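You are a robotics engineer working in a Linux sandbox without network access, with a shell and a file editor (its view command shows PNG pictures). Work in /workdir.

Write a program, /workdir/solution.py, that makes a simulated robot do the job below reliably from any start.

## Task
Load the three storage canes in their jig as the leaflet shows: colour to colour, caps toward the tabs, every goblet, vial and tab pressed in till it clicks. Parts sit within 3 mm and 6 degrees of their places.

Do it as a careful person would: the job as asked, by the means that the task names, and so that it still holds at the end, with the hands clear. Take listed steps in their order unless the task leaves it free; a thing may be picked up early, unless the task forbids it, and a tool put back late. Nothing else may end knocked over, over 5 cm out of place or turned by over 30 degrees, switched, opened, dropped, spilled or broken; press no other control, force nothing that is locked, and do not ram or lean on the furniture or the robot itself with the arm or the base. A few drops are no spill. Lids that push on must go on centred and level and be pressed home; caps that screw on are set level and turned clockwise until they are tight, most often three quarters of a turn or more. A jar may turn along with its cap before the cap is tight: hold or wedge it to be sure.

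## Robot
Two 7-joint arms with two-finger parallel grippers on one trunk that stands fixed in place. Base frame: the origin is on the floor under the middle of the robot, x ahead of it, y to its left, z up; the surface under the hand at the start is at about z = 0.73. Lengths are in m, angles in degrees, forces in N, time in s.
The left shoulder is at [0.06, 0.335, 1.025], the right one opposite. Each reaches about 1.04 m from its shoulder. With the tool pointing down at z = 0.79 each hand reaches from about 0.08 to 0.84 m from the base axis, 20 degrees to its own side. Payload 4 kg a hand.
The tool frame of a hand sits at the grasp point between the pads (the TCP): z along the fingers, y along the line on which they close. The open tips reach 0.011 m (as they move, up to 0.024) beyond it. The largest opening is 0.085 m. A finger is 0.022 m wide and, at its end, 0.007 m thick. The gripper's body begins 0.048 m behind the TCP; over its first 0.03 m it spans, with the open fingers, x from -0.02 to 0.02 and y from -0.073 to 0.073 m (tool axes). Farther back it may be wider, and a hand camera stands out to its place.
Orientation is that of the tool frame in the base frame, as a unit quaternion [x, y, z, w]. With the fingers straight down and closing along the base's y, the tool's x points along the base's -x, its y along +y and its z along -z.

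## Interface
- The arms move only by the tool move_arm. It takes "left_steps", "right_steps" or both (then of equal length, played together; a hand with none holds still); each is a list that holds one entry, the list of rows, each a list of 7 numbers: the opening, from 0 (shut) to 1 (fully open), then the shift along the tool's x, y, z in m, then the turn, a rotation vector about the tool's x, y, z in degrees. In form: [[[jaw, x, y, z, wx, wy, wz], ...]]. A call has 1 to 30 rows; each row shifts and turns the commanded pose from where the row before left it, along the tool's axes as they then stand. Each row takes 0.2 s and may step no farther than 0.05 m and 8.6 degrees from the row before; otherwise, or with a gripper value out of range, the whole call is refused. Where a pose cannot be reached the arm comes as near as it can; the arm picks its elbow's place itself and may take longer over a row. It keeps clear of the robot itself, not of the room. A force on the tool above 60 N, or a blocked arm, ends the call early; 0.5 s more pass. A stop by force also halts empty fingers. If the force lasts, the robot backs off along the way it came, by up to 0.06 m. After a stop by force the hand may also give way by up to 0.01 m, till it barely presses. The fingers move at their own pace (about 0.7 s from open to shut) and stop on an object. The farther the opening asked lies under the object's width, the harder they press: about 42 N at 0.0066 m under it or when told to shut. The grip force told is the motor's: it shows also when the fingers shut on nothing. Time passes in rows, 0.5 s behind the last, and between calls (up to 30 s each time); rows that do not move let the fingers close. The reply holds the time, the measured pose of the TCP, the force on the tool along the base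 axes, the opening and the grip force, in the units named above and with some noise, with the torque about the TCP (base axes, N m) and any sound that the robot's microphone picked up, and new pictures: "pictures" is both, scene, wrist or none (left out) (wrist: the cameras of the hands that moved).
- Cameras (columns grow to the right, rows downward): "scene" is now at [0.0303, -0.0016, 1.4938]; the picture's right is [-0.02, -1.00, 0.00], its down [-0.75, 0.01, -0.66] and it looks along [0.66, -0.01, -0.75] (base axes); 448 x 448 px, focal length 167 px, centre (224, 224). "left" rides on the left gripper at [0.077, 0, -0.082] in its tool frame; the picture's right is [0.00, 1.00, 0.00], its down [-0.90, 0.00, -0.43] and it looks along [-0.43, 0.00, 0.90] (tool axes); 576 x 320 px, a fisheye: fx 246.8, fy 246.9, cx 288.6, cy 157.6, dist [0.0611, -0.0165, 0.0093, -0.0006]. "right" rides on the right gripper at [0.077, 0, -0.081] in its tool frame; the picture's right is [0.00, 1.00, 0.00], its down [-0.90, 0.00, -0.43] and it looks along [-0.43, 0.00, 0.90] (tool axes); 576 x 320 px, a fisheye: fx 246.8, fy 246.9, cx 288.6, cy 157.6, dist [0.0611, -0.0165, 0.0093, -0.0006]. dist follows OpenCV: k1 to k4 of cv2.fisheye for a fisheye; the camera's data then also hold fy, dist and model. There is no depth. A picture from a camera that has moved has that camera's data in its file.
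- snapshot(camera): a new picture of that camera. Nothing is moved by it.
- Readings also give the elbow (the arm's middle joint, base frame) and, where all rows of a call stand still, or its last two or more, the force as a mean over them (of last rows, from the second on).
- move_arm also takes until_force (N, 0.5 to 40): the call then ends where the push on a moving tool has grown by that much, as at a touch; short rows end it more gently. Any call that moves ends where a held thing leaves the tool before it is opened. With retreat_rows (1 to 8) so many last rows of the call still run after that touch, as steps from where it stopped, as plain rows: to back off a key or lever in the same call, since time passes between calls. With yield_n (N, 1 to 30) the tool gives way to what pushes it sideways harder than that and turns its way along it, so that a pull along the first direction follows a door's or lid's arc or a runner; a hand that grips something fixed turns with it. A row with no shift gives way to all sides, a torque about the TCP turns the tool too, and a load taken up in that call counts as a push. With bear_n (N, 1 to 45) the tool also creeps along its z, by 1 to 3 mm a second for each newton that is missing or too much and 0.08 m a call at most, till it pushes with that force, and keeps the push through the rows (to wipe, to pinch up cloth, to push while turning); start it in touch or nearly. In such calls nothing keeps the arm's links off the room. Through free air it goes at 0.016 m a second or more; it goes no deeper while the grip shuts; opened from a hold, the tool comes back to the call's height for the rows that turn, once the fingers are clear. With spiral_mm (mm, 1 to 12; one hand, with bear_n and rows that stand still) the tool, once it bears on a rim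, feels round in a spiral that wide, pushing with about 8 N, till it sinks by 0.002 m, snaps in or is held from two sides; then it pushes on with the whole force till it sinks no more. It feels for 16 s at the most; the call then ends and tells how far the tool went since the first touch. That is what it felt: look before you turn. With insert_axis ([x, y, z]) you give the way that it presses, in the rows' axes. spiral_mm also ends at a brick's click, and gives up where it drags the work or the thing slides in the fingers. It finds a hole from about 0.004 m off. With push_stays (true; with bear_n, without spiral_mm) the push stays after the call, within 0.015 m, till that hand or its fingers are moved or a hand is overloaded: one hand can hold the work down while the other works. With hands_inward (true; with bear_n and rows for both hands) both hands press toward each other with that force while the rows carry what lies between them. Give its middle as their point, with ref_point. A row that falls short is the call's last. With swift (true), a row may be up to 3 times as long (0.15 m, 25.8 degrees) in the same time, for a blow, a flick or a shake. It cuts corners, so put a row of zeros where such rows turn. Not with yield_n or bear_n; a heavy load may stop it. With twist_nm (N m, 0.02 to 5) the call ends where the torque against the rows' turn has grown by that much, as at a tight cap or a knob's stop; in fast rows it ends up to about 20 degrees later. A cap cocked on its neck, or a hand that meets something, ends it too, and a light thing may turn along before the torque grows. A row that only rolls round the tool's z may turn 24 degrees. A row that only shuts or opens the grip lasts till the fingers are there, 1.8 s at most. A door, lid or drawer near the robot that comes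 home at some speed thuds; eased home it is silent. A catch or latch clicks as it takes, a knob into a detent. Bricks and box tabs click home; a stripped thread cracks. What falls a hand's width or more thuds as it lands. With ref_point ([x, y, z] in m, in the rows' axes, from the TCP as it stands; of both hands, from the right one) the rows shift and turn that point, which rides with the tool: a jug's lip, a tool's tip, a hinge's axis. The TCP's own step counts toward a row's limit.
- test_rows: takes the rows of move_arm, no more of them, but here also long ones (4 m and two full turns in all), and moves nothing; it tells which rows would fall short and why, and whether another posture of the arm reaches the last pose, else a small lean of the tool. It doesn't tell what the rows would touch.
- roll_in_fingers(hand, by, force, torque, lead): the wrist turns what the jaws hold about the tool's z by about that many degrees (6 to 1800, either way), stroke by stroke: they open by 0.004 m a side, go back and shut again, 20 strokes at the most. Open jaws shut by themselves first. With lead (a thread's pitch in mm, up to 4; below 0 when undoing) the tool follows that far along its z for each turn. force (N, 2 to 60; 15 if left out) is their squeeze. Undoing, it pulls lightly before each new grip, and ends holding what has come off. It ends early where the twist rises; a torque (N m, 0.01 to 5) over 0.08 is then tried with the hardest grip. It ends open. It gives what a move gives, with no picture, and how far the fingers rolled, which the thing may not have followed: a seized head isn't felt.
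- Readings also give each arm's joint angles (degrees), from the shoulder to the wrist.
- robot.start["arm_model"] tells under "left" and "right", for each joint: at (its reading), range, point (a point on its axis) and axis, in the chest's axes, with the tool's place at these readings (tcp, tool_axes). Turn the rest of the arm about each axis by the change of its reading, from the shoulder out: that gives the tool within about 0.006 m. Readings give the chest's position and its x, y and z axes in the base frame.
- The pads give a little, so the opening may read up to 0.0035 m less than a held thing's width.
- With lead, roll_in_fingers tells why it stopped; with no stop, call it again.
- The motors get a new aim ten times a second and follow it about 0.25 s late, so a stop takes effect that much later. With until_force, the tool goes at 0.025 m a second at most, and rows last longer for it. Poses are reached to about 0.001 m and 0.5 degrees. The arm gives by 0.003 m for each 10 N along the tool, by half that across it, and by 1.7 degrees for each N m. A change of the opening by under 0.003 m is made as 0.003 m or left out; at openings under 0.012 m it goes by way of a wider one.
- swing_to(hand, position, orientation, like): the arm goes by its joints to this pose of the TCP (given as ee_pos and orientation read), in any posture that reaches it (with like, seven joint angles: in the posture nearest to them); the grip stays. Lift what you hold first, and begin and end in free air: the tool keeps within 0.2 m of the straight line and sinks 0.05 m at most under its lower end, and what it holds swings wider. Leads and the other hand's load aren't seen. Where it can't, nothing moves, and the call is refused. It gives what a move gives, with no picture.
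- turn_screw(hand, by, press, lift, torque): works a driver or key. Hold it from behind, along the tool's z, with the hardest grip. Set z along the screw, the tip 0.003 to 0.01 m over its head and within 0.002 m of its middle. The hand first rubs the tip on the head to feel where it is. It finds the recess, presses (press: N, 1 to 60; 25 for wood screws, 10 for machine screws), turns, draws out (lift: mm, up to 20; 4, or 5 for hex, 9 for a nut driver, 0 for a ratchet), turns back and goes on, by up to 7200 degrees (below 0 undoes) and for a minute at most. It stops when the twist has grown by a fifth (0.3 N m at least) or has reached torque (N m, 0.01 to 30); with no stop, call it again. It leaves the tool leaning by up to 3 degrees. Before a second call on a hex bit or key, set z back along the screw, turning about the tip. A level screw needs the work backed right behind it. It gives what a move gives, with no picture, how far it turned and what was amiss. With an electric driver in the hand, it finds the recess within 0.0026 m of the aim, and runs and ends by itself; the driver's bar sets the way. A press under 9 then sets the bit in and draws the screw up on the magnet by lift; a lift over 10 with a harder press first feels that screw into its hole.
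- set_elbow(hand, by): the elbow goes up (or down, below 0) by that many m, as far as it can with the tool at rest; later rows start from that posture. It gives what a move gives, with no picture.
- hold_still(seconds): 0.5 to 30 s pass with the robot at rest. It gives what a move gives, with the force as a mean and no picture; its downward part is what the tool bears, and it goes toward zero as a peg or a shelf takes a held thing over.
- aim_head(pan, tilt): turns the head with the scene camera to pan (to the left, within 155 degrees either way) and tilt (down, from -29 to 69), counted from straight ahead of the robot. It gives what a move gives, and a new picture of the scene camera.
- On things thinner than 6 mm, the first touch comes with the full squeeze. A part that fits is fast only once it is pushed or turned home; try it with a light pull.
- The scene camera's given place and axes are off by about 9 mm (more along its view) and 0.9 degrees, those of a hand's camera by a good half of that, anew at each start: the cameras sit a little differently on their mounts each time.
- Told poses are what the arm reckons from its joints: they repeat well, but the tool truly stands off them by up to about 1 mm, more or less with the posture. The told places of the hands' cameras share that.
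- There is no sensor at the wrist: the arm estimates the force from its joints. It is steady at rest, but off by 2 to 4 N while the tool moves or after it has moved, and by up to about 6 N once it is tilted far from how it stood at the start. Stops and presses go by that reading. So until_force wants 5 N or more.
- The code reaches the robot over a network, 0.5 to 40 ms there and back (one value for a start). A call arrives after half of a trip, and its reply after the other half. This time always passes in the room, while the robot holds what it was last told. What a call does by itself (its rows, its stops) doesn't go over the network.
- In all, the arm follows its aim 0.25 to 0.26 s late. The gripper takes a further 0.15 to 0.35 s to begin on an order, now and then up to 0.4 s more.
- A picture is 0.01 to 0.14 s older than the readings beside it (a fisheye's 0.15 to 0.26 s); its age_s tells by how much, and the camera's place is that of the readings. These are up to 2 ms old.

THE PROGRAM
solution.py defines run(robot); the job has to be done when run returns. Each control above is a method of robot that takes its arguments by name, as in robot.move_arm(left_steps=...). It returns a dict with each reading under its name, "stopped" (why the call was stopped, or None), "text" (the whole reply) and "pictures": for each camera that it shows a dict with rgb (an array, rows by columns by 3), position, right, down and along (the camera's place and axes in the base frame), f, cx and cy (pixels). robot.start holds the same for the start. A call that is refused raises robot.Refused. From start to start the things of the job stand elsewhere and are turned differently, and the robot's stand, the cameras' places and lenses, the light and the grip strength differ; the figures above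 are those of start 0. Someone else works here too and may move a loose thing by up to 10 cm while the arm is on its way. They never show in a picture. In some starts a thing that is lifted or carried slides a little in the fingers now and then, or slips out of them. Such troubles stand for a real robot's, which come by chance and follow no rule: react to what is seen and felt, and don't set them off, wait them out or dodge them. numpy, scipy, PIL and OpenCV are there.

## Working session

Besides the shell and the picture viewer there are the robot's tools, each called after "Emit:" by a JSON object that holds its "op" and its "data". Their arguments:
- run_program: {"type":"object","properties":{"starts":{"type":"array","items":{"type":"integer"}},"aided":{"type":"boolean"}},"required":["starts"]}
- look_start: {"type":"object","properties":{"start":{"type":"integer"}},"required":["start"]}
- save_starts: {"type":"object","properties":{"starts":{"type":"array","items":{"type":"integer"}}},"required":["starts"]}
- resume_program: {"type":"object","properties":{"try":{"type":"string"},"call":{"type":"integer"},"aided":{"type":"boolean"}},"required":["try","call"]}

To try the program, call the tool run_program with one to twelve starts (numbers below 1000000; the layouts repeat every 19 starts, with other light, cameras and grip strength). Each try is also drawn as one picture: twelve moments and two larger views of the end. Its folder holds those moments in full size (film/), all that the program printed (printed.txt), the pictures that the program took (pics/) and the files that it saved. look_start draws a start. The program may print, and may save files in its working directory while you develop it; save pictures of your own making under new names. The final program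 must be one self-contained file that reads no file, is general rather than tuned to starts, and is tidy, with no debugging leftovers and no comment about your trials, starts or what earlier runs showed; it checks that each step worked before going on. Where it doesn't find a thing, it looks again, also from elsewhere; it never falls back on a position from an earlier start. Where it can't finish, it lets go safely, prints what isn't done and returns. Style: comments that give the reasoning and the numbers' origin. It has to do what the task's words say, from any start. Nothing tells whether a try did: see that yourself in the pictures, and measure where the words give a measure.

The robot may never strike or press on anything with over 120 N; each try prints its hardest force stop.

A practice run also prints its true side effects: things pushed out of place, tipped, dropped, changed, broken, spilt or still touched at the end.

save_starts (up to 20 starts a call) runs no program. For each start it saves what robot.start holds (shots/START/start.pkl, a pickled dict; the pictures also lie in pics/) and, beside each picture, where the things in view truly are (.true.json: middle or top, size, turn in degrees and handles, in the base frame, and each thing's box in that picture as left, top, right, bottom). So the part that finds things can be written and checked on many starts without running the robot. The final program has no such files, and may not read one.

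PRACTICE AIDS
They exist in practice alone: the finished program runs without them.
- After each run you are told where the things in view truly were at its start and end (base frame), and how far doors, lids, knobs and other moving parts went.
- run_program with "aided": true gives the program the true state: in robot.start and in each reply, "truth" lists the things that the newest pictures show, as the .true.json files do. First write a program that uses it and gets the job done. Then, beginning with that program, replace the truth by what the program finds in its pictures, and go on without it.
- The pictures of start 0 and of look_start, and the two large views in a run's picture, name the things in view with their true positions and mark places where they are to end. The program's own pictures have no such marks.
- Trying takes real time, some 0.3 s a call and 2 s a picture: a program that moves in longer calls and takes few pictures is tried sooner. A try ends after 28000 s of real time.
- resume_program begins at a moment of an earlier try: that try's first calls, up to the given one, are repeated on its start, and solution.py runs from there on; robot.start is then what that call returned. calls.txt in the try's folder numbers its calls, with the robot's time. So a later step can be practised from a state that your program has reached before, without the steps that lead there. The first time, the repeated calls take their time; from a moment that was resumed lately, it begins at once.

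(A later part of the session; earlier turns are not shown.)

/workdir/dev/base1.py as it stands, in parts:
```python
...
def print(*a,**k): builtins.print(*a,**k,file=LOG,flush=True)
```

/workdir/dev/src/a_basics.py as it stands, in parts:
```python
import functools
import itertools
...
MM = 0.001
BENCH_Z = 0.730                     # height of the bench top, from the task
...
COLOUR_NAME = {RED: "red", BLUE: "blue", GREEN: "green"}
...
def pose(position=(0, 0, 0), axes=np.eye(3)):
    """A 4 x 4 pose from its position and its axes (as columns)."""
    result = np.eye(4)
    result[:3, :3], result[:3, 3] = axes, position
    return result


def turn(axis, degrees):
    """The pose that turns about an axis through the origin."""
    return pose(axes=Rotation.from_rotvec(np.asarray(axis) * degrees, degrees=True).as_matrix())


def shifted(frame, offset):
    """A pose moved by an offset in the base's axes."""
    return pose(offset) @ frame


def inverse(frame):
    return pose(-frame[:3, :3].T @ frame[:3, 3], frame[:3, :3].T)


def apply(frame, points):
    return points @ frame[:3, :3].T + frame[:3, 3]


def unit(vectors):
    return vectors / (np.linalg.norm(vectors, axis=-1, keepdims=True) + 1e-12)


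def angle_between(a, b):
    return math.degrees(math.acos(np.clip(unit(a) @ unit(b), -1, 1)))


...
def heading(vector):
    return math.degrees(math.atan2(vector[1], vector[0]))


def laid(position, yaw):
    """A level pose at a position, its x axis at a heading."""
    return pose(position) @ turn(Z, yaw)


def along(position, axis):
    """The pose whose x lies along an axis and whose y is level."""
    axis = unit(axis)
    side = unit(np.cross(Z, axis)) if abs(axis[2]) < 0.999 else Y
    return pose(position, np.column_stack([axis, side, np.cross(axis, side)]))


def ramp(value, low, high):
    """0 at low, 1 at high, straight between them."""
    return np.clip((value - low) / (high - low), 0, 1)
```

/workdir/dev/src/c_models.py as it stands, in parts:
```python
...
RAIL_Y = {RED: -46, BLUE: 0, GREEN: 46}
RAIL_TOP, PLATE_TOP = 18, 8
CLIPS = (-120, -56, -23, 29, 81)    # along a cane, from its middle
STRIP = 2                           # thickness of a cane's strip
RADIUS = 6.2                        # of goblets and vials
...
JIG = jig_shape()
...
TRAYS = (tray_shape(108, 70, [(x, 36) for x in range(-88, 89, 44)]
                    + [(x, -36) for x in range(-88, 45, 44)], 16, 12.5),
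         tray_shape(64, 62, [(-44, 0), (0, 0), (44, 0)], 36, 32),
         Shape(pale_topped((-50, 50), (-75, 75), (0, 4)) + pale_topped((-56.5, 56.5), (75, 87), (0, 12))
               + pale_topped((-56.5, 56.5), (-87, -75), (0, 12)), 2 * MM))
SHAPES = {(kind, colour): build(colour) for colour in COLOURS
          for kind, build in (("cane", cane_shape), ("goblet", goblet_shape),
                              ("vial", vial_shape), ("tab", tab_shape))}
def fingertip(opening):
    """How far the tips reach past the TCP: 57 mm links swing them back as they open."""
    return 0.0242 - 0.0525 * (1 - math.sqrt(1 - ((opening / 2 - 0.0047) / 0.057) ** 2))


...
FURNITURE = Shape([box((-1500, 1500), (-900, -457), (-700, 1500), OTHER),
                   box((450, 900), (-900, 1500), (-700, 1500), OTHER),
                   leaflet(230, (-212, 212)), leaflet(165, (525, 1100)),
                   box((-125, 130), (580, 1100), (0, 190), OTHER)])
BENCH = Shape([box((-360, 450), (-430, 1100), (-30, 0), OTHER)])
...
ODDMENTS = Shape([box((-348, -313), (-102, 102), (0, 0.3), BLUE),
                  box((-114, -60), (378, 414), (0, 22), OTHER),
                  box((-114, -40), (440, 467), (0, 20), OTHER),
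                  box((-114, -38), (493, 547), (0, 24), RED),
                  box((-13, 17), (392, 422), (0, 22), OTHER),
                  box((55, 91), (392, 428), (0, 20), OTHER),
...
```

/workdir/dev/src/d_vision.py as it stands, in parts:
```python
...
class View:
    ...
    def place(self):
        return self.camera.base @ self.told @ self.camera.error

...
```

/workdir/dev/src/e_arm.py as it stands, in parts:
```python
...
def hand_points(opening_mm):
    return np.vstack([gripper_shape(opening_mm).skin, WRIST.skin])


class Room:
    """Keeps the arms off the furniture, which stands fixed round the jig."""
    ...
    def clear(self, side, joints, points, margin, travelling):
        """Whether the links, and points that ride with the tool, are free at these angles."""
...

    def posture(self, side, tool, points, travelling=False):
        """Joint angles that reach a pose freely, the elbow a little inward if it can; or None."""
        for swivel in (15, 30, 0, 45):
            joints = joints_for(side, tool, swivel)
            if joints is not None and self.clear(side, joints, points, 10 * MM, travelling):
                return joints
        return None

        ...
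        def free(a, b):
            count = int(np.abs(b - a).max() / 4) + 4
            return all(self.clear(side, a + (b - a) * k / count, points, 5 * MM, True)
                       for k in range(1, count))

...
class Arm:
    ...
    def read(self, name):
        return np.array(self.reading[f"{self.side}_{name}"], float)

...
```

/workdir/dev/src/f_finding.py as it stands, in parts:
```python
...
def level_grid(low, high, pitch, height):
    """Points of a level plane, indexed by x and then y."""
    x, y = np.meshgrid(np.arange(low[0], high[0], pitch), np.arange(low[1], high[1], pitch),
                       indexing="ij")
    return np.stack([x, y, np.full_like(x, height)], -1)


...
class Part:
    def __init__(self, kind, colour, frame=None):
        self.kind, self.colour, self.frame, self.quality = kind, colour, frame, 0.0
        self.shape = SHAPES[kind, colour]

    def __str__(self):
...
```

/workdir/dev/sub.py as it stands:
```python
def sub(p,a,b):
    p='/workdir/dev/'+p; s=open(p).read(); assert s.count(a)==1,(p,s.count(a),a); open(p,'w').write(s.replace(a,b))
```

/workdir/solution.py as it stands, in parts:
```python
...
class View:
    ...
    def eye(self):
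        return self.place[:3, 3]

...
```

```bash
cd /workdir && cat dev/e6.py; grep -n "snap\b\|pop\|stopped\|heard" runs/008_start3/log.txt | grep -v "snap [0-9]" | cut -c1-260 | head -24
```

```text
def run(robot):
    try: run2(Spy(robot))
    finally: save_shots()
def run2(robot):
    st=robot.start; st['pictures']={h:robot.snapshot(camera=h)['pictures'][h] for h in ('left','right')}
    R=Arm(robot,'right'); R.camera.error=ERR0; jig=JIG0; R.jaw=0.028
    def sw(a,T,s=15): a.swing(T,joints_for(a.side,T,s))
    def true(name,near=None):
        v=R.look(); p=R.tool[:3,3] if near is None else near
        c=sorted([t for t in robot.truth if name in t['name']],key=lambda t:np.linalg.norm(np.array(t['centre'])-p))
        if c: log('TRUE',c[0]['name'],c[0]['centre'],c[0]['yaw'],c[0]['tilt'])
        return (c[0] if c else None),v
    cane=jig@pose((0,0,RAIL_TOP*MM)); col=BLUE
    def push(lim=40,d=0.001):
        for k in range(40):
            R.move_by((0,0,-d),rest=2)
            if R.force[2]>lim or R.clicked: break
    def hold(sh,G,name,sig):
        t,v=true(name); held,q=fit(sh,v.tool@inverse(G),[v],sig); log('held',es(inverse(v.tool@inverse(G))@held),q); return inverse(held)@v.tool
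    def tube_(name,p,yaw,kind,s,off,roll):
        sh=SHAPES[kind,col]
        fr=laid(p,yaw)@turn(X,roll); G=pose((off,0,0.0242-0.004))@DOWN
        sw(R,shifted(fr@G,(0,0,0.1)),0 if roll else 15)
        R.set_jaw(0.028); R.move(fr@G@pose((0,0,-0.03)),rest=2); t,v=true(name,fr[:3,3]); fr,q=fit(sh,fr,[v],spread((2,2,.3),(.01,.5,3))); log('part',ps(fr),q)
        R.move(fr@G,step=0.004,until_force=8); R.set_jaw(0); R.move_by((0,0,0.1))
        goal=cane@pose((s,0,0.0082)); sw(R,shifted(goal@G,(0,0,0.1))); R.move(shifted(goal@G,(0,0,0.016)),rest=2)
        G=hold(sh,G,name,spread((2,.3,1),(.01,2,1)))
        log('goal tcp',ps(goal@G))
        R.move(shifted(goal@G,(0,0,0.004)),step=0.004,rest=2)
        push()
        R.set_jaw(0.024); R.move_by((0,0,0.04),rest=2); true(name); R.move_by((0,0,0.08))
    tube_('blue practice',(0.564,0.25,0.748),-4,'vial',0.093,0.007,18)
    tube_('blue straw',(0.406,-0.311,0.736),40,'goblet',-0.088,0,0)
    # tab
    sh=SHAPES['tab',col]; name='blue cane tab'
    def lying(p,label_yaw): return laid(p,label_yaw)@turn(Y,90)      # z = label, x = down
    fr=lying((0.46,-0.405,0.736),82)
    G=turn(Y,-90)@pose((0,0,0.0242-0.004))@turn(Z,180)@DOWN
    sw(R,shifted(fr@G,(0,0,0.1)),25); R.set_jaw(0.032); R.move(shifted(fr@G,(0,0,0.03)),rest=2); t,v=true(name)
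    fr,q=fit(sh,fr,[v],spread((.3,2,2),(5,.5,.5))); log('part',ps(fr),q)
    R.move(fr@G,step=0.004,until_force=8); R.set_jaw(0); R.move_by((0,0,0.1))
    fr=lying((0.42,-0.05,0.736),-100)
    sw(R,shifted(fr@G,(0,0,0.1))); R.move(shifted(fr@G,(0,0,0.01))); R.move(shifted(fr@G,(0,0,-0.002)),step=0.003,until_force=6); R.set_jaw(0.032)
    R.move_by((0,0,0.04),rest=2); t,v=true(name); fr,q=fit(sh,fr,[v],spread((.3,2,2),(5,.5,.5))); log('part',ps(fr),q)
    # hand on the label side, 50 degrees from upright, camera up
    G=turn(Y,-40)@pose((-0.0055,0,0.0242-0.0015))@DOWN
    log('tilt pose',ps(fr@G),(fr@G)[:3,0])
    R.move_by((0,0,0.06)); sw(R,shifted(fr@G,(0,0,0.1))); R.move(shifted(fr@G,(0,0,0.03)),rest=2); true(name)
    R.move(fr@G,step=0.004,until_force=8); R.set_jaw(0); R.move_by((0,0,0.03),rest=2)
    G=hold(sh,G,name,spread((2,.3,2),(1,3,1)))
    up=fr@turn(Y,-75); low=apply(up,sh.corners)[:,2].min(); up=shifted(up,(0,0,BENCH_Z-low))
    R.move(shifted(up@G,(0,0,0.03)),rest=2); true(name); R.move(shifted(up@G,(0,0,0.005))); R.move(shifted(up@G,(0,0,-0.002)),step=0.002,until_force=6)
    R.set_jaw(0.032); R.move_by((0,0,0.03),rest=2); t,v=true(name)
    fr=pose((*up[:2,3],BENCH_Z+0.0085),(fr@turn(Y,-90))[:3,:3])
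    G=pose((-0.004,0,0.0242-0.002))@DOWN
    R.move(shifted(fr@G,(0,0,0.03)),rest=2); t,v=true(name); fr,q=fit(sh,fr,[v],spread((3,2,.3),(.5,.5,5))); log('part',ps(fr),q)
    R.move(shifted(fr@G,(0,0,0.02))); R.move(fr@G,step=0.004,until_force=8); R.set_jaw(0); R.move_by((0,0,0.1))
    goal=cane@pose((0.1312,0,0.0105))
    sw(R,shifted(goal@G,(0,0,0.1))); R.move(shifted(goal@G,(0,0,0.022)),rest=2); G=hold(sh,G,name,spread((2,.3,1),(1,2,1)))
    log('goal tcp',ps(goal@G))
    R.move(shifted(goal@G,(0,0,0.012)),step=0.004,rest=2); true(name)
    push(30)
    true(name); R.set_jaw(0.028); R.move_by((0,0,0.05),rest=2); true(name)
30:   #25 move_ r t86 [ 557.6 -149.2  776. ] F [-4.53, -1.45, 15.04] w 0.0124  ['heard: snap']
64:   #53 move_ r t136 [557.6  38.8 776.3] F [-3.77, -1.42, 14.26] w 0.0124  ['heard: snap']
103:   #82 move_ r t198 [424.1 -33.9 756.9] F [-0.3, 0.1, -0.1] w 0.016 {'until_force': 6} ["stopped in row 4 (right hand): the force on the tool changed by as much as was asked; the commanded pose now lies on the row's line, as far along as the tool got"]
144:   #116 move_ r t236 [ 557.2 -177.3  780.4] F [-5.22, -2.11, 15.69] w 0.016  ['heard: snap']
```

```bash
cd /workdir && cat > dev/src/g_grasps.py <<'EOF'


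# ---------------------------------------------------------------- planning grasps
# Costs are rough marks for the risk of a move: 0 for a grasp in the open, 4 for a second handling.

PAD = 11 * MM               # half a finger's width
LEAST_GAP = 0.8 * MM        # about the error of a fitted pose


def clearance(scene, points, limit=5 * MM):
    """How near each row of points comes to a scene, up to a limit; all below a thing counts as it.

    A gap above a surface counts threefold: a touch from above is felt and does no harm.
    """
    flat = points.reshape(-1, 3)
    gaps = np.full(len(flat), limit)
    low, high = flat.min(0) - limit, flat.max(0) + limit
    for shape, frame in scene:
        for solid in shape.solids:
            corners = apply(frame, solid.corners)
            first, last = corners.min(0) - Z, corners.max(0)
            if (first < high).all() and (last > low).all():
                near = np.flatnonzero(((flat > first - limit) & (flat < last + limit)).all(1))
                upward = solid.planes[:, :3] @ frame[2, :3]
                planes = (solid.planes * (1 + 2 * upward[:, None] ** 4))[upward > -0.3]
                depth = apply(inverse(frame), flat[near]) @ planes[:, :3].T + planes[:, 3]
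                gaps[near] = np.minimum(gaps[near], depth.max(1))
    return gaps.reshape(points.shape[:-1]).min(-1)


def gap_cost(gap):
    return np.where(gap < LEAST_GAP, np.inf, 3 * ramp(gap, 4 * MM, LEAST_GAP) ** 2)


@functools.lru_cache(maxsize=None)
def finger_sweep(width, opening):
    """Points in the tool's frame on the undersides of all that the fingers cross as they shut."""
    inner, outer, across = width / 2, opening / 2, np.linspace(-PAD, PAD, 9)
    points = [(x, y, 0) for x in across for y in np.linspace(inner, outer + 7.2 * MM, 7)]
    points += [(x, outer + y * MM, z * MM) for x in across for y, z in ((10.5, -6.3), (13.5, -6.3))]
    points += [(x, y, z * MM) for x in (-PAD, PAD) for z in (-6, -13, -21, -30)
               for y in np.linspace(inner, outer + 13.5 * MM, 5)]
    points = np.array(points) + fingertip(width) * Z
    return np.vstack([points, points * (1, -1, 1)])


def hand_body(opening):
    """Points of the hand behind its pads."""
    points = hand_points(round(opening / MM))
    return points[points[:, 2] < -12 * MM]


# A way to pinch a part, in its frame and in mm: a pose between the two contacts with y along the
# closing line and z pointing into the part; the part's width there; points that the pads should
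# cover and how many make a full hold; the pads' shifts along x and depths along z to try.
Pinch = collections.namedtuple("Pinch", "frame width contacts full offsets dips cost seats")
Grasp = collections.namedtuple("Grasp", "cost tool grip width opening seats")


def pinch_frame(point, closing, down):
    return pose(np.array(point) * MM, np.column_stack([np.cross(closing, down), closing, down]))


def patch(xs, zs):
    return np.array([(x, 0, z) for x in xs for z in zs]) * MM


def pinches(part):
    """The ways to pinch a part as it lies; one that may put it into its seat says so."""
    up = part.frame[2, :3]

    def lowest(*axes):
        return max([sign * axis for axis in axes for sign in (1, -1)], key=lambda axis: -axis @ up)

    if part.kind in ("goblet", "vial"):
        half = round(part.shape.corners[:, 0].max() / MM)
        offsets = np.arange(-half + 3, half - 2, 3 if part.kind == "vial" else 8)
        level = unit(np.cross(up, X))
        for roll in (0, 10, -10, 20, -20, 30, -30):
            frame = turn(X, roll) @ pinch_frame((0, 0, 0), level, np.cross(X, level) * -1)
            yield Pinch(frame, 2 * RADIUS, patch(range(-half, half + 1), [0]), 19, offsets,
                        (4.5, 3), (roll / 22) ** 2, True)
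        # A vial also fits between the jaws end to end; its rims hold up to 25 degrees askew.
        for skew in (0, 8, -8, 16, -16, 25, -25) if part.kind == "vial" else ():
            c, s = math.cos(math.radians(skew)), math.sin(math.radians(skew))
            closing = c * X + s * level
            frame = pinch_frame((0, 0, 0), closing, -np.cross(X, level))
            spots = (-5, 0, 5) if not skew else np.array([-1, 1]) * (23 * abs(s) - RADIUS * c)
            yield Pinch(frame, round(46 * c + 2 * RADIUS * abs(s)), patch(spots, [0]), len(spots),
                        (0, 3, -3, 6, -6), (4.5, 3), 1 + (skew / 25) ** 2, False)
    elif part.kind == "tab":
        size = np.array([12, 16, 17])
        for k, closing in enumerate(np.eye(3)):
            if abs(closing @ up) < 0.6:
                frame = pinch_frame((0, 0, 0), closing, lowest(*np.delete(np.eye(3), k, 0)))
                face = (np.abs(frame[:3, [0, 2]]).T @ size - 2) / 2
                yield Pinch(frame, size[k], patch(*(np.linspace(-h, h, 5) for h in face)), 14,
                            np.arange(-10, 11, 2), (5, 3.5, 2, 0), 0, k == 1)
    else:
        for x in CLIPS[1:]:
            cost = (x / 65) ** 2        # the cane's weight twists a grip away from its middle
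            yield Pinch(pinch_frame((x, 0, 6.4), Y, lowest(Z)), 16.4,
                        patch((-4, 0, 4), np.arange(-6, 7, 2)), 15, (0, 5, -5), (7, 5, 2, -1, -2.5),
                        cost, True)
            yield Pinch(pinch_frame((x, 0, 3.5), X, -Z), 10,
                        patch((-7.5, 7.5), np.arange(-9, 1, 1.5)), 10, np.arange(-12, 13, 3),
                        (0, -2, -4), cost + 0.3, True)
        for x in (3, 55):
            yield Pinch(pinch_frame((x, 0, 1), Z, lowest(Y)), STRIP,
                        patch(range(-10, 11, 5), (-5, -2, 1)), 10, (0,), (4, 1), (x / 65) ** 2, False)


# The room left beside a part for either finger, in mm, and its cost.
SLACKS = [(6, 6, 0), (4, 4, 0.2), (2.5, 2.5, 0.8), (1.3, 1.3, 2.2), (2, 6, 1), (6, 2, 1),
          (1.2, 4, 2), (4, 1.2, 2), (1.2, 10, 2.5), (10, 1.2, 2.5)]


def all_grasps(part):
    """Every grasp of a part that holds it, with a cost that leaves its surroundings aside."""
    for pinch in pinches(part):
        frame, width = part.frame @ pinch.frame, pinch.width * MM
        for lean in range(-50, 51, 10):
            tilt = turn(Y, lean)
            slant = angle_between((frame @ tilt)[:3, 2], -Z)
            if slant > 52 or abs(frame[2, 1]) > 0.65:
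                continue
            for offset, dip in itertools.product(pinch.offsets, pinch.dips):
                # The pads' lowest corner goes as deep as the dip.
                tips = pose((offset * MM, 0, dip * MM - PAD * abs(tilt[2, 0]))) @ tilt
                x, _, z = apply(inverse(tips), pinch.contacts).T
                hold = min(1, ramp(np.minimum(PAD - np.abs(x), -z), 0, 3 * MM).sum() / pinch.full)
                if hold < 0.2:
                    continue
                cost = pinch.cost + 4 * (1 - hold) ** 2 + (slant / 45) ** 2 + (offset / 40) ** 2
                grip = pinch.frame @ tips @ pose(-fingertip(width) * Z)
                for left, right, tight in SLACKS:
                    yield Grasp(cost + tight, part.frame @ grip @ pose((left - right) / 2 * MM * Y),
                                grip, width, width + (left + right) * MM, pinch.seats and hold > 0.4)


def free_grasps(part, scene):
    """The grasps whose fingers are free, the cheapest first. One like a failed one costs more."""
    grasps, waiting = sorted(all_grasps(part), key=lambda grasp: grasp.cost), []
    for first in range(0, len(grasps), 200):
        batch = grasps[first:first + 200]
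        gaps = clearance(scene, np.array([apply(grasp.tool, finger_sweep(grasp.width, grasp.opening))
                                          for grasp in batch]))
        for grasp, cost in zip(batch, gap_cost(gaps)):
            if cost < np.inf:
                cost += sum(3 for failed in part.failures if abs(failed[:3, 1] @ grasp.tool[:3, 1]) > 0.97
                            and np.linalg.norm(failed[:3, 3] - grasp.tool[:3, 3]) < 7 * MM)
                waiting.append(grasp._replace(cost=grasp.cost + cost))
        waiting.sort(key=lambda grasp: -grasp.cost)
        while waiting and (waiting[-1].cost < batch[-1].cost or batch[-1] is grasps[-1]):
            grasp = waiting.pop()
            yield grasp
            yield grasp._replace(tool=grasp.tool @ turn(Z, 180), grip=grasp.grip @ turn(Z, 180))


def hover_over(tool, points):
    """The pose above another at which the given points of the tool clear all loose things."""
    return shifted(tool, Z * max(0.02, BENCH_Z + 0.07 - apply(tool, points)[:, 2].min()))


def backed_off(tool, distance=0.03):
    return tool @ pose(-distance * Z)


# A handling: who takes a part how, and the part's pose when it is let go, in its seat or not.
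Plan = collections.namedtuple("Plan", "cost side grasp end seated")


class Planner:
    """Plans one handling of a part: into its seat if it can be, else to a better place."""

    def __init__(self, room, scene, part, sides):
        self.room, self.scene, self.part, self.sides = room, scene, part, sides

    def reaches(self, side, tool, opening, load=np.zeros((0, 3))):
        """Whether an arm can go down to a pose from above, with the rest of the hand free."""
        points = np.vstack([hand_points(round(opening / MM)), load])
        return (self.room.posture(side, tool, points, margin=3 * MM) is not None
                and self.room.posture(side, hover_over(backed_off(tool), points), points) is not None
                and clearance(self.scene, apply(tool, hand_body(opening))) > 4 * MM)

    def into_seat(self, side, grasp, seat):
        """The cost and the part's pose for seating it. A tube may go in at any roll."""
        if not grasp.seats:
            return None
        ends = [seat]
        if self.part.kind in ("goblet", "vial"):
            level = -math.degrees(math.atan(grasp.grip[2, 1] / (grasp.grip[1, 1] + 1e-9)))
            level += 180 * ((turn(X, level) @ grasp.grip)[2, 2] > 0)
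            ends = [seat @ turn(X, level + roll) for roll in (0, 7, -7, 14, -14)]
        load = apply(inverse(grasp.grip), self.part.shape.corners)
        for end in ends:
            tool = end @ grasp.grip
            slant = angle_between(tool[:3, 2], -Z)
            if slant < (36 if self.part.kind == "cane" else 23) and self.reaches(side, tool, 0.026, load):
                sweep = apply(tool, finger_sweep(grasp.width, grasp.width + RELEASE))
                cost = gap_cost(clearance(self.scene, sweep)) + (slant / 18) ** 2
                if cost < np.inf:
                    return cost, end
        return None

    def tipped(self):
        """Orientations to let the part go in, each with the cost of what is then still to do.

        A hand can lean 50 degrees one way and 25 the other; from 20 degrees short of a face, a tab
        or cane drops onto that face.
        """
        part = self.part
        axes = pose(axes=part.frame[:3, :3])
        if part.kind in ("goblet", "vial"):
            level = laid((0, 0, 0), heading(axes[:3, 0])) @ inverse(along((0, 0, 0), axes[:3, 0])) @ axes
            return [(level @ turn(X, roll), abs(roll) / 30) for roll in (0, 10, -10, 20, -20)]
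        off = angle_between(axes[:3, 2], Z)
        pivot = unit(np.cross(axes[:3, 2], Z)) if 1 < off < 160 else unit(axes[:3, 0] * (1, 1, 0))
        ways = [(turn(pivot, off - short) @ axes, short / 30) for short in (0, 8, 15, 20) if short <= off]
        if off > 115:
            ways += [(turn(pivot, angle) @ axes, 4 + (90 - angle) / 30) for angle in (82, 75, 70, 55)]
        return ways + [(axes, 5 + 4 * (off > 115))] * (off > 20)

    def onto_bench(self, side, grasp, spots):
        """The cost and the part's pose for laying it on a free spot, turned for its next handling."""
        part = self.part
        sweep = apply(grasp.grip, finger_sweep(grasp.width, grasp.opening))
        load = apply(inverse(grasp.grip), part.shape.corners)
        for axes, cost in self.tipped():
            rest = -apply(axes, part.shape.corners)[:, 2].min()
            fall = max(0, -apply(axes, sweep)[:, 2].min() - rest + 0.5 * MM)    # if the fingers land first
            if fall > 3 * MM or angle_between((axes @ grasp.grip)[:3, 2], -Z) > 55:
                continue
            # Lengthwise like the seats; a tab that is still to be tipped with its label to the right.
            lying = part.kind == "tab" and 45 < angle_between(axes[:3, 2], Z) < 135
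            now = heading(axes[:3, 2 if lying else 0])
            for extra, spot in itertools.product((0, 180) if part.kind == "cane" else (0, 45, -45, 180),
                                                 spots):
                end = laid((*spot, BENCH_Z + rest + fall), -90 + extra - now) @ axes
                if self.reaches(side, end @ grasp.grip, grasp.opening, load):
                    return 4 + cost + fall / MM / 2 + abs(extra) / 90, end
        return None

    def best(self, seat, spots):
        """The cheapest plan, or None. Without a seat, the part is only to be put out of the way."""
        best = None
        for grasp in free_grasps(self.part, self.scene):
            if best and grasp.cost + (0 if seat is not None else 4) >= best.cost:
                break
            for rank, side in enumerate(self.sides):
                cost = grasp.cost + 0.7 * rank
                if (best and cost >= best.cost) or not self.reaches(side, grasp.tool, grasp.opening):
                    continue
                result = None if seat is None else self.into_seat(side, grasp, seat)
                seated = result is not None
                if not seated and not (best and cost + 4 >= best.cost):
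                    result = self.onto_bench(side, grasp, spots)
                if result and not (best and cost + result[0] >= best.cost):
                    best = Plan(cost + result[0], side, grasp, result[1], seated)
        return best


RELEASE = 10 * MM           # by which the jaws open to let a seated part go


def free_spots(origin, scene, part):
    """Free places on the bench before the jig, within reach of both arms; the roomiest first."""
    grid = level_grid((-0.26, -0.16), (-0.11, 0.21), 0.02, 0).reshape(-1, 3) + origin
    things = np.vstack([apply(frame, shape.skin) for shape, frame in scene
                        if shape not in (BENCH, FURNITURE)])
    length = part.shape.corners[:, 0].max()
    line = np.outer(np.linspace(-length, length, 25), Y)
    room = cKDTree(things[:, :2]).query((grid[:, None] + line)[..., :2])[0].min(1)
    merit = np.minimum(room, 0.06) - 0.1 * np.linalg.norm(grid[:, :2] - (0.45, -0.03), axis=1)
    spots = []
    for k in np.argsort(-merit):
        if room[k] > 0.02 and all(np.linalg.norm(grid[k, :2] - spot) > 0.05 for spot in spots):
            spots.append(grid[k, :2])
    return spots[:3]
EOF
python3 - <<'EOF'
exec(open('/workdir/dev/sub.py').read())
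sub('src/a_basics.py','import functools','import collections\nimport functools')
sub('src/e_arm.py','def posture(self, side, tool, points, travelling=False):','def posture(self, side, tool, points, travelling=False, margin=10 * MM):')
sub('src/e_arm.py','self.clear(side, joints, points, 10 * MM, travelling)','self.clear(side, joints, points, margin, travelling)')
sub('src/f_finding.py',"        self.shape = SHAPES[kind, colour]\n","        self.shape, self.failures = SHAPES[kind, colour], []\n")
EOF
cat >> dev/lib.py <<'EOF'
def parts(s): return [Part(*p) for p in pickle.load(open(f'/workdir/tmp/parts{s}.pkl','rb'))]
def trays(s): return [(TRAYS[k],f) for k,f in pickle.load(open(f'/workdir/tmp/trays{s}.pkl','rb'))]
def jig_of(s): return pickle.load(open('/workdir/tmp/cal.pkl','rb'))[s][0]
EOF
cat > dev/t_plan.py <<'EOF'
exec(open('/workdir/dev/lib.py').read())
PL={'goblet':(-88,8.2),'vial':(-11,8.2),'tab':(131,10.5)}
for s in map(int,sys.argv[1:]):
    jig=jig_of(s); o=pose(jig[:3,3]); P=parts(s); room=Room(jig); out=[]; t0=time.time()
    for p in P:
        if p.kind=='tab':   # lay it as the truth has it
            p.frame=laid((*p.frame[:2,3],0.736),heading(p.frame[:3,np.argmin(np.abs(p.frame[2,:3]))]))@turn(Y,90)
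    for p in P:
        t=time.time()
        rail=jig@pose((0,RAIL_Y[p.colour]*MM,RAIL_TOP*MM))
        scene=[(FURNITURE,o),(BENCH,o),(ODDMENTS,o),(JIG,jig)]+trays(s)+[q.item for q in P if q is not p]
        loc=apply(inverse(jig)@p.frame,p.shape.skin); onjig=p.kind!='cane' and ((np.abs(loc[:,0])<0.165)&(np.abs(loc[:,1])<0.07)).any()
        seat=rail if p.kind=='cane' else rail@pose((PL[p.kind][0]*MM,0,PL[p.kind][1]*MM))
        if onjig: seat=None
        else:
            scene=[it for it in scene if not (it[0] in SHAPES.values() and np.abs(apply(inverse(jig),it[1][:3,3])[1])<0.085 and np.abs(apply(inverse(jig),it[1][:3,3])[0])<0.2)]
            if p.kind!='cane': scene.append((SHAPES['cane',p.colour],rail))
        b=Planner(room,scene,p,('right','left')).best(seat,free_spots(o[:3,3],scene,p))
        tag=COLOUR_NAME[p.colour][0]+p.kind[0]+('*' if onjig else '')
        if b is None: out.append(tag+':NONE')
        else:
            sl=angle_between(b.grasp.tool[:3,2],-Z)
            out.append('%s:%s%s%.1f'%(tag,b.side[0].upper(),'s' if b.seated else 'b',b.cost)+('/%d°'%sl if sl>4 else '')+('/w%d'%(b.grasp.width*1000) if p.kind=='cane' or b.grasp.width>0.02 else '')+('/%.0fs'%(time.time()-t) if time.time()-t>5 else ''))
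    print(s,'%.0fs'%(time.time()-t0),' '.join(out),flush=True)
EOF
export OMP_NUM_THREADS=1 OPENBLAS_NUM_THREADS=1; (timeout 500 python3 dev/t_plan.py 0 2 > tmp/a.txt 2>&1 &  timeout 500 python3 dev/t_plan.py 12 18 > tmp/b.txt 2>&1; wait); cat tmp/a.txt tmp/b.txt
```

```text
0 172s rc:Rs2.6/16°/w10 bc:Rs0.6/9°/w16 gc:Rs1.0/8°/w10 rg:Rs0.0 bg:Rs0.0 gg*:Rb14.8/43° rv:Rs0.0 rv:Ls3.7 rv:Rs0.0 bv*:Rb5.2/w47 bv*:Lb4.7 bv:Rs0.6/10° gv*:NONE gv*:Rb5.7/w47 gv:Ls1.3/9° rt:Rb5.3/20°/67s bt:Rb9.4/17s gt:Rb9.0/71s
2 248s rc:Rs1.9/5°/w10 bc:Rs0.1/w16 gc:Rs0.6/10°/w16 rg:Rs0.0 bg*:Rb4.5 gg:Rb5.5/10°/9s rv:Ls3.5/19° rv:Lb4.8/36s rv:Rs0.0 bv*:Rb6.0/w47 bv:Ls3.7/10° bv:Rs0.0 gv:Ls1.3/10° gv:Rs0.0 gv:Ls0.7 rt:Rb5.3/20°/51s bt:Rb5.3/20°/97s gt:Rb5.3/20°/36s
12 152s rc:Rs0.5/w16 bc:Rs0.1/w16 gc:Rs0.5/10°/w16 rg*:NONE bg:Rs0.4 gg:Rs0.0 rv:Rs0.0 rv:Rb5.7/20°/w48/13s rv:Ls0.7 bv:Ls0.7 bv:Ls1.3/9° bv:Rs0.0 gv*:Rb5.9/10°/w47 gv*:Rb11.1/49°/w47 gv:Ls1.3/10° rt:Rb10.9/50°/16s bt:Rb9.0/62s gt:Rb5.3/20°/46s
18 144s rc:Rs2.6/16°/w10 bc:Rb9.1/51°/w10/6s gc:Rs2.3/6°/w10 rg:Rs0.0 bg:Rs0.0 gg:Rs0.4 rv:Ls2.5/10° rv:Ls1.0 rv:Rs1.0/5s bv:Rb6.1/9°/w47/8s bv:NONE bv:Ls3.5/18°/13s gv*:Rb6.9/w47 gv:Ls0.8 gv:Ls3.1/10° rt:Rb9.1/10°/31s bt:Rb11.9/20°/6s gt:Rb9.0/63s
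```

```bash
cd /workdir && ls dev dev/src && wc -l dev/src/*.py && cat dev/src/a_basics.py dev/src/b_shapes.py
```

```text
dev:
base0.py
base1.py
c0.npy
cal0.py
dims.py
e1.py
e2.py
e3.py
e4.py
e5.py
e6.py
e7.py
fake.py
geo.py
hooks.py
lib.py
mk.sh
mont.py
par.sh
src
st3.py
sub.py
t_cal.py
t_find.py
t_plan.py
truth.py

dev/src:
a_basics.py
b_shapes.py
c_models.py
d_vision.py
e_arm.py
f_finding.py
g_grasps.py
h_job.py
   78 dev/src/a_basics.py
   89 dev/src/b_shapes.py
  144 dev/src/c_models.py
  262 dev/src/d_vision.py
  203 dev/src/e_arm.py
  300 dev/src/f_finding.py
  279 dev/src/g_grasps.py
   46 dev/src/h_job.py
 1401 total
import collections
import functools
import itertools
import math

import cv2
import numpy as np
from scipy.spatial import ConvexHull, cKDTree
from scipy.spatial.transform import Rotation

MM = 0.001
BENCH_Z = 0.730                     # height of the bench top, from the task
X, Y, Z = np.eye(3)
RED, BLUE, GREEN, PINK, DARK, PALE, OTHER, PRINTED, NOTHING = range(9)
COLOURS = (RED, BLUE, GREEN)        # the leaflet's order
COLOUR_NAME = {RED: "red", BLUE: "blue", GREEN: "green"}


# ---------------------------------------------------------------- rigid poses

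def pose(position=(0, 0, 0), axes=np.eye(3)):
    """A 4 x 4 pose from its position and its axes (as columns)."""
    result = np.eye(4)
    result[:3, :3], result[:3, 3] = axes, position
    return result


def turn(axis, degrees):
    """The pose that turns about an axis through the origin."""
    return pose(axes=Rotation.from_rotvec(np.asarray(axis) * degrees, degrees=True).as_matrix())


def shifted(frame, offset):
    """A pose moved by an offset in the base's axes."""
    return pose(offset) @ frame


def inverse(frame):
    return pose(-frame[:3, :3].T @ frame[:3, 3], frame[:3, :3].T)


def apply(frame, points):
    return points @ frame[:3, :3].T + frame[:3, 3]


def unit(vectors):
    return vectors / (np.linalg.norm(vectors, axis=-1, keepdims=True) + 1e-12)


def angle_between(a, b):
    return math.degrees(math.acos(np.clip(unit(a) @ unit(b), -1, 1)))


def turn_between(a, b):
    """Degrees by which two poses differ in orientation."""
    return math.degrees(Rotation.from_matrix(a[:3, :3].T @ b[:3, :3]).magnitude())


def heading(vector):
    return math.degrees(math.atan2(vector[1], vector[0]))


def laid(position, yaw):
    """A level pose at a position, its x axis at a heading."""
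    return pose(position) @ turn(Z, yaw)


def along(position, axis):
    """The pose whose x lies along an axis and whose y is level."""
    axis = unit(axis)
    side = unit(np.cross(Z, axis)) if abs(axis[2]) < 0.999 else Y
    return pose(position, np.column_stack([axis, side, np.cross(axis, side)]))


def ramp(value, low, high):
    """0 at low, 1 at high, straight between them."""
    return np.clip((value - low) / (high - low), 0, 1)


# ---------------------------------------------------------------- shapes

class Solid:
    """A convex piece of one colour, given by its corners in mm."""

    def __init__(self, corners, colour, rims=False):
        self.corners = np.asarray(corners, float) * MM
        self.colour = colour
        planes = ConvexHull(self.corners).equations
        self.planes = planes[np.unique(planes.round(6) + 0.0, axis=0, return_index=True)[1]]
        self.centre = self.corners.mean(0)
        self.radius = np.linalg.norm(self.corners - self.centre, axis=1).max()
        self.rims = rims            # its square edges border another colour, outline or not

    def edges(self):
        """Each edge as its two ends and the normals of its two faces."""
        on_face = np.abs(self.corners @ self.planes[:, :3].T + self.planes[:, 3]) < 1e-7
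        for i, j in itertools.combinations(range(len(self.planes)), 2):
            shared = self.corners[on_face[:, i] & on_face[:, j]]
            if len(shared) == 2:
                yield shared[0], shared[1], self.planes[i, :3], self.planes[j, :3]

    def depth(self, points):
        """About the distance of points from the solid; below zero inside it."""
        return (points @ self.planes[:, :3].T + self.planes[:, 3]).max(-1)


def box(x, y, z, colour, rims=False):
    return Solid(list(itertools.product(x, y, z)), colour, rims)


class Shape:
    """A rigid thing made of solids: what a camera sees of it and what a finger may hit."""

    def __init__(self, solids, spacing=1.5 * MM):
        self.solids, self.spacing = solids, spacing
        self.corners = np.vstack([solid.corners for solid in solids])

    def edge_samples(self):
        """Points on the edges, with each edge's direction, its faces' normals and rim flag."""
        rows = []
        for solid in self.solids:
            for a, b, first, second in solid.edges():
                count = max(1, round(np.linalg.norm(b - a) / self.spacing))
                rim = solid.rims and abs(first @ second) < 0.5
                rows += [(a + (b - a) * (k + 0.5) / count, unit(b - a), first, second, rim)
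                         for k in range(count)]
        return tuple(np.array(column) for column in zip(*rows))

    def skin(self):
        """Points all over the surface, close enough that no finger fits between them."""
        points = [self.corners, self.edge_samples[0]]
        for solid in self.solids:
            low, high = solid.corners.min(0), solid.corners.max(0)
            axes = [np.linspace(a, b, int((b - a) / (2 * self.spacing)) + 2)
                    for a, b in zip(low, high)]
            grid = np.stack(np.meshgrid(*axes), -1).reshape(-1, 3)
            points.append(grid[np.abs(solid.depth(grid)) < 0.3 * MM])
        points = np.vstack(points)
        return points[np.unique(np.round(points / MM), axis=0, return_index=True)[1]]

    def depth(self, points):
        return np.min([solid.depth(points) for solid in self.solids], axis=0)


def cast(scene, origin, rays):
    """Colour of what each ray meets first in a scene of (shape, pose), and that item's index."""
    nearest = np.full(len(rays), np.inf)
    colour, owner = np.full(len(rays), NOTHING), np.full(len(rays), -1)
    for index, (shape, frame) in enumerate(scene):
        start, local = apply(inverse(frame), origin), rays @ frame[:3, :3]
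        for solid in shape.solids:
            to_centre = solid.centre - start
            near = np.flatnonzero(to_centre @ to_centre - (local @ to_centre) ** 2
                                  < solid.radius ** 2)
            if not len(near):
                continue
            slope = local[near] @ solid.planes[:, :3].T
            slope[np.abs(slope) < 1e-9] = 1e-9
            reach = -(solid.planes[:, :3] @ start + solid.planes[:, 3]) / slope
            enter = np.where(slope < 0, reach, -np.inf).max(1)
            leave = np.where(slope > 0, reach, np.inf).min(1)
            hit = (enter < leave) & (enter > 0) & (enter < nearest[near])
            nearest[near[hit]], colour[near[hit]], owner[near[hit]] = enter[hit], solid.colour, index
    return colour, owner
```

```bash
cd /workdir && cat dev/src/c_models.py
```

```text
# All sizes below are in mm and were measured in close pictures of the hand cameras.
# The jig's frame: origin on the bench under its middle, x along the rails toward
# "TABS THIS END", y away from the robot.
RAIL_Y = {RED: -46, BLUE: 0, GREEN: 46}
RAIL_TOP, PLATE_TOP = 18, 8
CLIPS = (-120, -56, -23, 29, 81)    # along a cane, from its middle
STRIP = 2                           # thickness of a cane's strip
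RADIUS = 6.2                        # of goblets and vials


def tube(x, colour):
    """A length of goblet or vial, along x."""
    angles = np.linspace(0, 2 * np.pi, 20, endpoint=False)
    return Solid([(end, RADIUS * math.cos(a), RADIUS * math.sin(a)) for end in x for a in angles],
                 colour, rims=True)


def pocket(end, y, colour):
    """One of a rail's two end blocks: a back wall and two cheeks, all with lead-in slopes."""
    back = [(145.6, PLATE_TOP), (145.6, 21.8), (148.7, 25.3), (157.6, 25.3), (157.6, PLATE_TOP)]
    solids = [Solid([(end * x, y + side, z) for x, z in back for side in (-10.3, 10.3)], colour)]
    cheek = [(6.4, PLATE_TOP), (6.4, 21.8), (9, 25.3), (10.3, 25.3), (10.3, PLATE_TOP)]
    for side in (-1, 1):
        solids.append(Solid([(end * x, y + side * w, z) for w, z in cheek for x in (139.5, 147)],
                            colour))
    return solids


def jig_shape():
    solids = [box((-172, 172), (-75, 75), (0, PLATE_TOP), OTHER)]
    for colour, y in RAIL_Y.items():
        solids.append(box((-145.6, 145.6), (y - 6.3, y + 6.3), (PLATE_TOP, RAIL_TOP), DARK))
        solids += pocket(-1, y, colour) + pocket(1, y, colour)
    return Shape(solids, 2 * MM)


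def cane_shape(colour):
    """Origin under the strip's middle, x toward the blade, z up between the clips."""
    solids = [box((-145, 145), (-6, 6), (0, STRIP), colour),
              box((-138.3, -137), (-6, 6), (STRIP, 12), colour),      # the goblet's foot rest
              box((130, 132.4), (-3.7, 3.7), (STRIP, 11), colour)]    # the blade for the tab
    for x, side in itertools.product(CLIPS, (-1, 1)):
        solids.append(box((x - 5, x + 5), (side * 6.7, side * 8.2), (0, 12.8), colour))
    return Shape(solids, 2 * MM)


def goblet_shape(colour):
    """Origin in the middle, x toward the white cap."""
    return Shape([tube((-47.5, 35), colour), tube((35, 47.5), OTHER)])


def vial_shape(colour):
    """Origin in the middle, x toward the coloured cap; a pink band lies near the foot."""
    return Shape([tube((10.5, 23), colour), tube((-13.6, 10.5), OTHER),
                  tube((-19.6, -13.6), PINK), tube((-23, -19.6), OTHER)])


def tab_shape(colour):
    """Origin in the middle, x along the cane, z from the slot to the white label."""
    return Shape([box((-6, 6), (-8, 8), (-8.5, 8.5), colour),
                  box((-5, 5), (-6.5, 6.5), (8.5, 8.7), OTHER, rims=True)], 1 * MM)


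def pale_topped(x, y, z):
    """A block of a tray: its top is pale and its sides lie in shade."""
    return [box(x, y, (z[0], z[1] - 0.1), OTHER), box(x, y, (z[1] - 0.1, z[1]), PALE, rims=True)]


def tray_shape(half_x, half_y, cradles, half_length, posts):
    """A plate with cradles: each a ridge along y with two posts at its left end."""
    solids = pale_topped((-half_x, half_x), (-half_y, half_y), (0, 4))
    for x, y in cradles:
        solids += pale_topped((x - 4, x + 4), (y - half_length, y + half_length), (4, 12))
        solids += [box((x + side * 6.7, x + side * 10), (y + posts - 3, y + posts + 3), (4, 20.5), OTHER)
                   for side in (-1, 1)]
    return Shape(solids, 2 * MM)


JIG = jig_shape()
# The vials' tray, the goblets' tray and the canes' rack stand loose and are only in the way.
TRAYS = (tray_shape(108, 70, [(x, 36) for x in range(-88, 89, 44)]
                    + [(x, -36) for x in range(-88, 45, 44)], 16, 12.5),
         tray_shape(64, 62, [(-44, 0), (0, 0), (44, 0)], 36, 32),
         Shape(pale_topped((-50, 50), (-75, 75), (0, 4)) + pale_topped((-56.5, 56.5), (75, 87), (0, 12))
               + pale_topped((-56.5, 56.5), (-87, -75), (0, 12)), 2 * MM))
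SHAPES = {(kind, colour): build(colour) for colour in COLOURS
          for kind, build in (("cane", cane_shape), ("goblet", goblet_shape),
                              ("vial", vial_shape), ("tab", tab_shape))}


def fingertip(opening):
    """How far the tips reach past the TCP: 57 mm links swing them back as they open."""
    return 0.0242 - 0.0525 * (1 - math.sqrt(1 - ((opening / 2 - 0.0047) / 0.057) ** 2))


@functools.lru_cache(maxsize=None)
def gripper_shape(opening_mm):
    """Fingers and palm in the tool's frame: what the hand's own camera sees of it."""
    half, tip = opening_mm / 2, fingertip(opening_mm * MM) / MM
    solids = [box((-20, 20), (-40, 40), (-100, -48), OTHER)]
    for side in (-1, 1):
        links = [(half + 1, tip - 37), (half + 14, tip - 37), (half + 33, tip - 44),
                 (65 + half / 4, -64 - half / 3), (62 + half / 4, -75 - half / 3), (5, -92)]
        solids += [box((-11, 11), (side * half, side * (half + 7.2)), (tip - 38, tip), OTHER),
                   box((-11, 11), (side * half, side * (half + 13.5)), (tip - 40, tip - 6.3), OTHER),
                   Solid([(x, side * y, z) for y, z in links for x in (-19, 19)], OTHER)]
    return Shape(solids, 6 * MM)


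# Behind the gripper: its coupling, the hand camera with its bracket, and the wrist.
WRIST = Shape([box((-58, 42), (-42, 42), (-135, -80), OTHER),
               box((40, 102), (-28, 28), (-125, -72), OTHER),
               box((-48, 88), (-48, 48), (-190, -125), OTHER),
               box((-50, 50), (-50, 50), (-300, -190), OTHER)], 12 * MM)


def leaflet(foot, y):
    """A leaflet on its stand, 310 mm long and leaning back by 29 degrees, with the room under it."""
    outline = [(foot, 0), (foot + 150, 275), (450, 275), (450, 0)]
    return Solid([(x, side, z) for x, z in outline for side in y], PRINTED)


# The fixed surroundings, from the jig's middle along the base's axes: two walls, this job's
# leaflet, and beyond the yellow line the neighbour's leaflet and rig.
FURNITURE = Shape([box((-1500, 1500), (-900, -457), (-700, 1500), OTHER),
                   box((450, 900), (-900, 1500), (-700, 1500), OTHER),
                   leaflet(230, (-212, 212)), leaflet(165, (525, 1100)),
                   box((-125, 130), (580, 1100), (0, 190), OTHER)])
BENCH = Shape([box((-360, 450), (-430, 1100), (-30, 0), OTHER)])
# The bench's blue name plate, and the neighbour's small things just beyond the yellow line.
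ODDMENTS = Shape([box((-348, -313), (-102, 102), (0, 0.3), BLUE),
                  box((-114, -60), (378, 414), (0, 22), OTHER),
                  box((-114, -40), (440, 467), (0, 20), OTHER),
                  box((-114, -38), (493, 547), (0, 24), RED),
                  box((-13, 17), (392, 422), (0, 22), OTHER),
                  box((55, 91), (392, 428), (0, 20), OTHER),
                  box((64, 92), (460, 488), (0, 17), BLUE),
                  box((-1, 25), (455, 481), (0, 58), RED),
                  box((-14, 115), (517, 575), (0, 15), PINK)], 3 * MM)
# Loose things stand no taller than this; a travelling hand keeps above it.
CLUTTER = Shape([box((-400, 450), (-460, 1100), (-50, 45), OTHER),
                 box((-130, 130), (375, 600), (0, 60), OTHER)])
BENCH_LOW, BENCH_HIGH = np.array([-0.37, -0.46]), np.array([0.42, 0.56])    # where parts can lie
```

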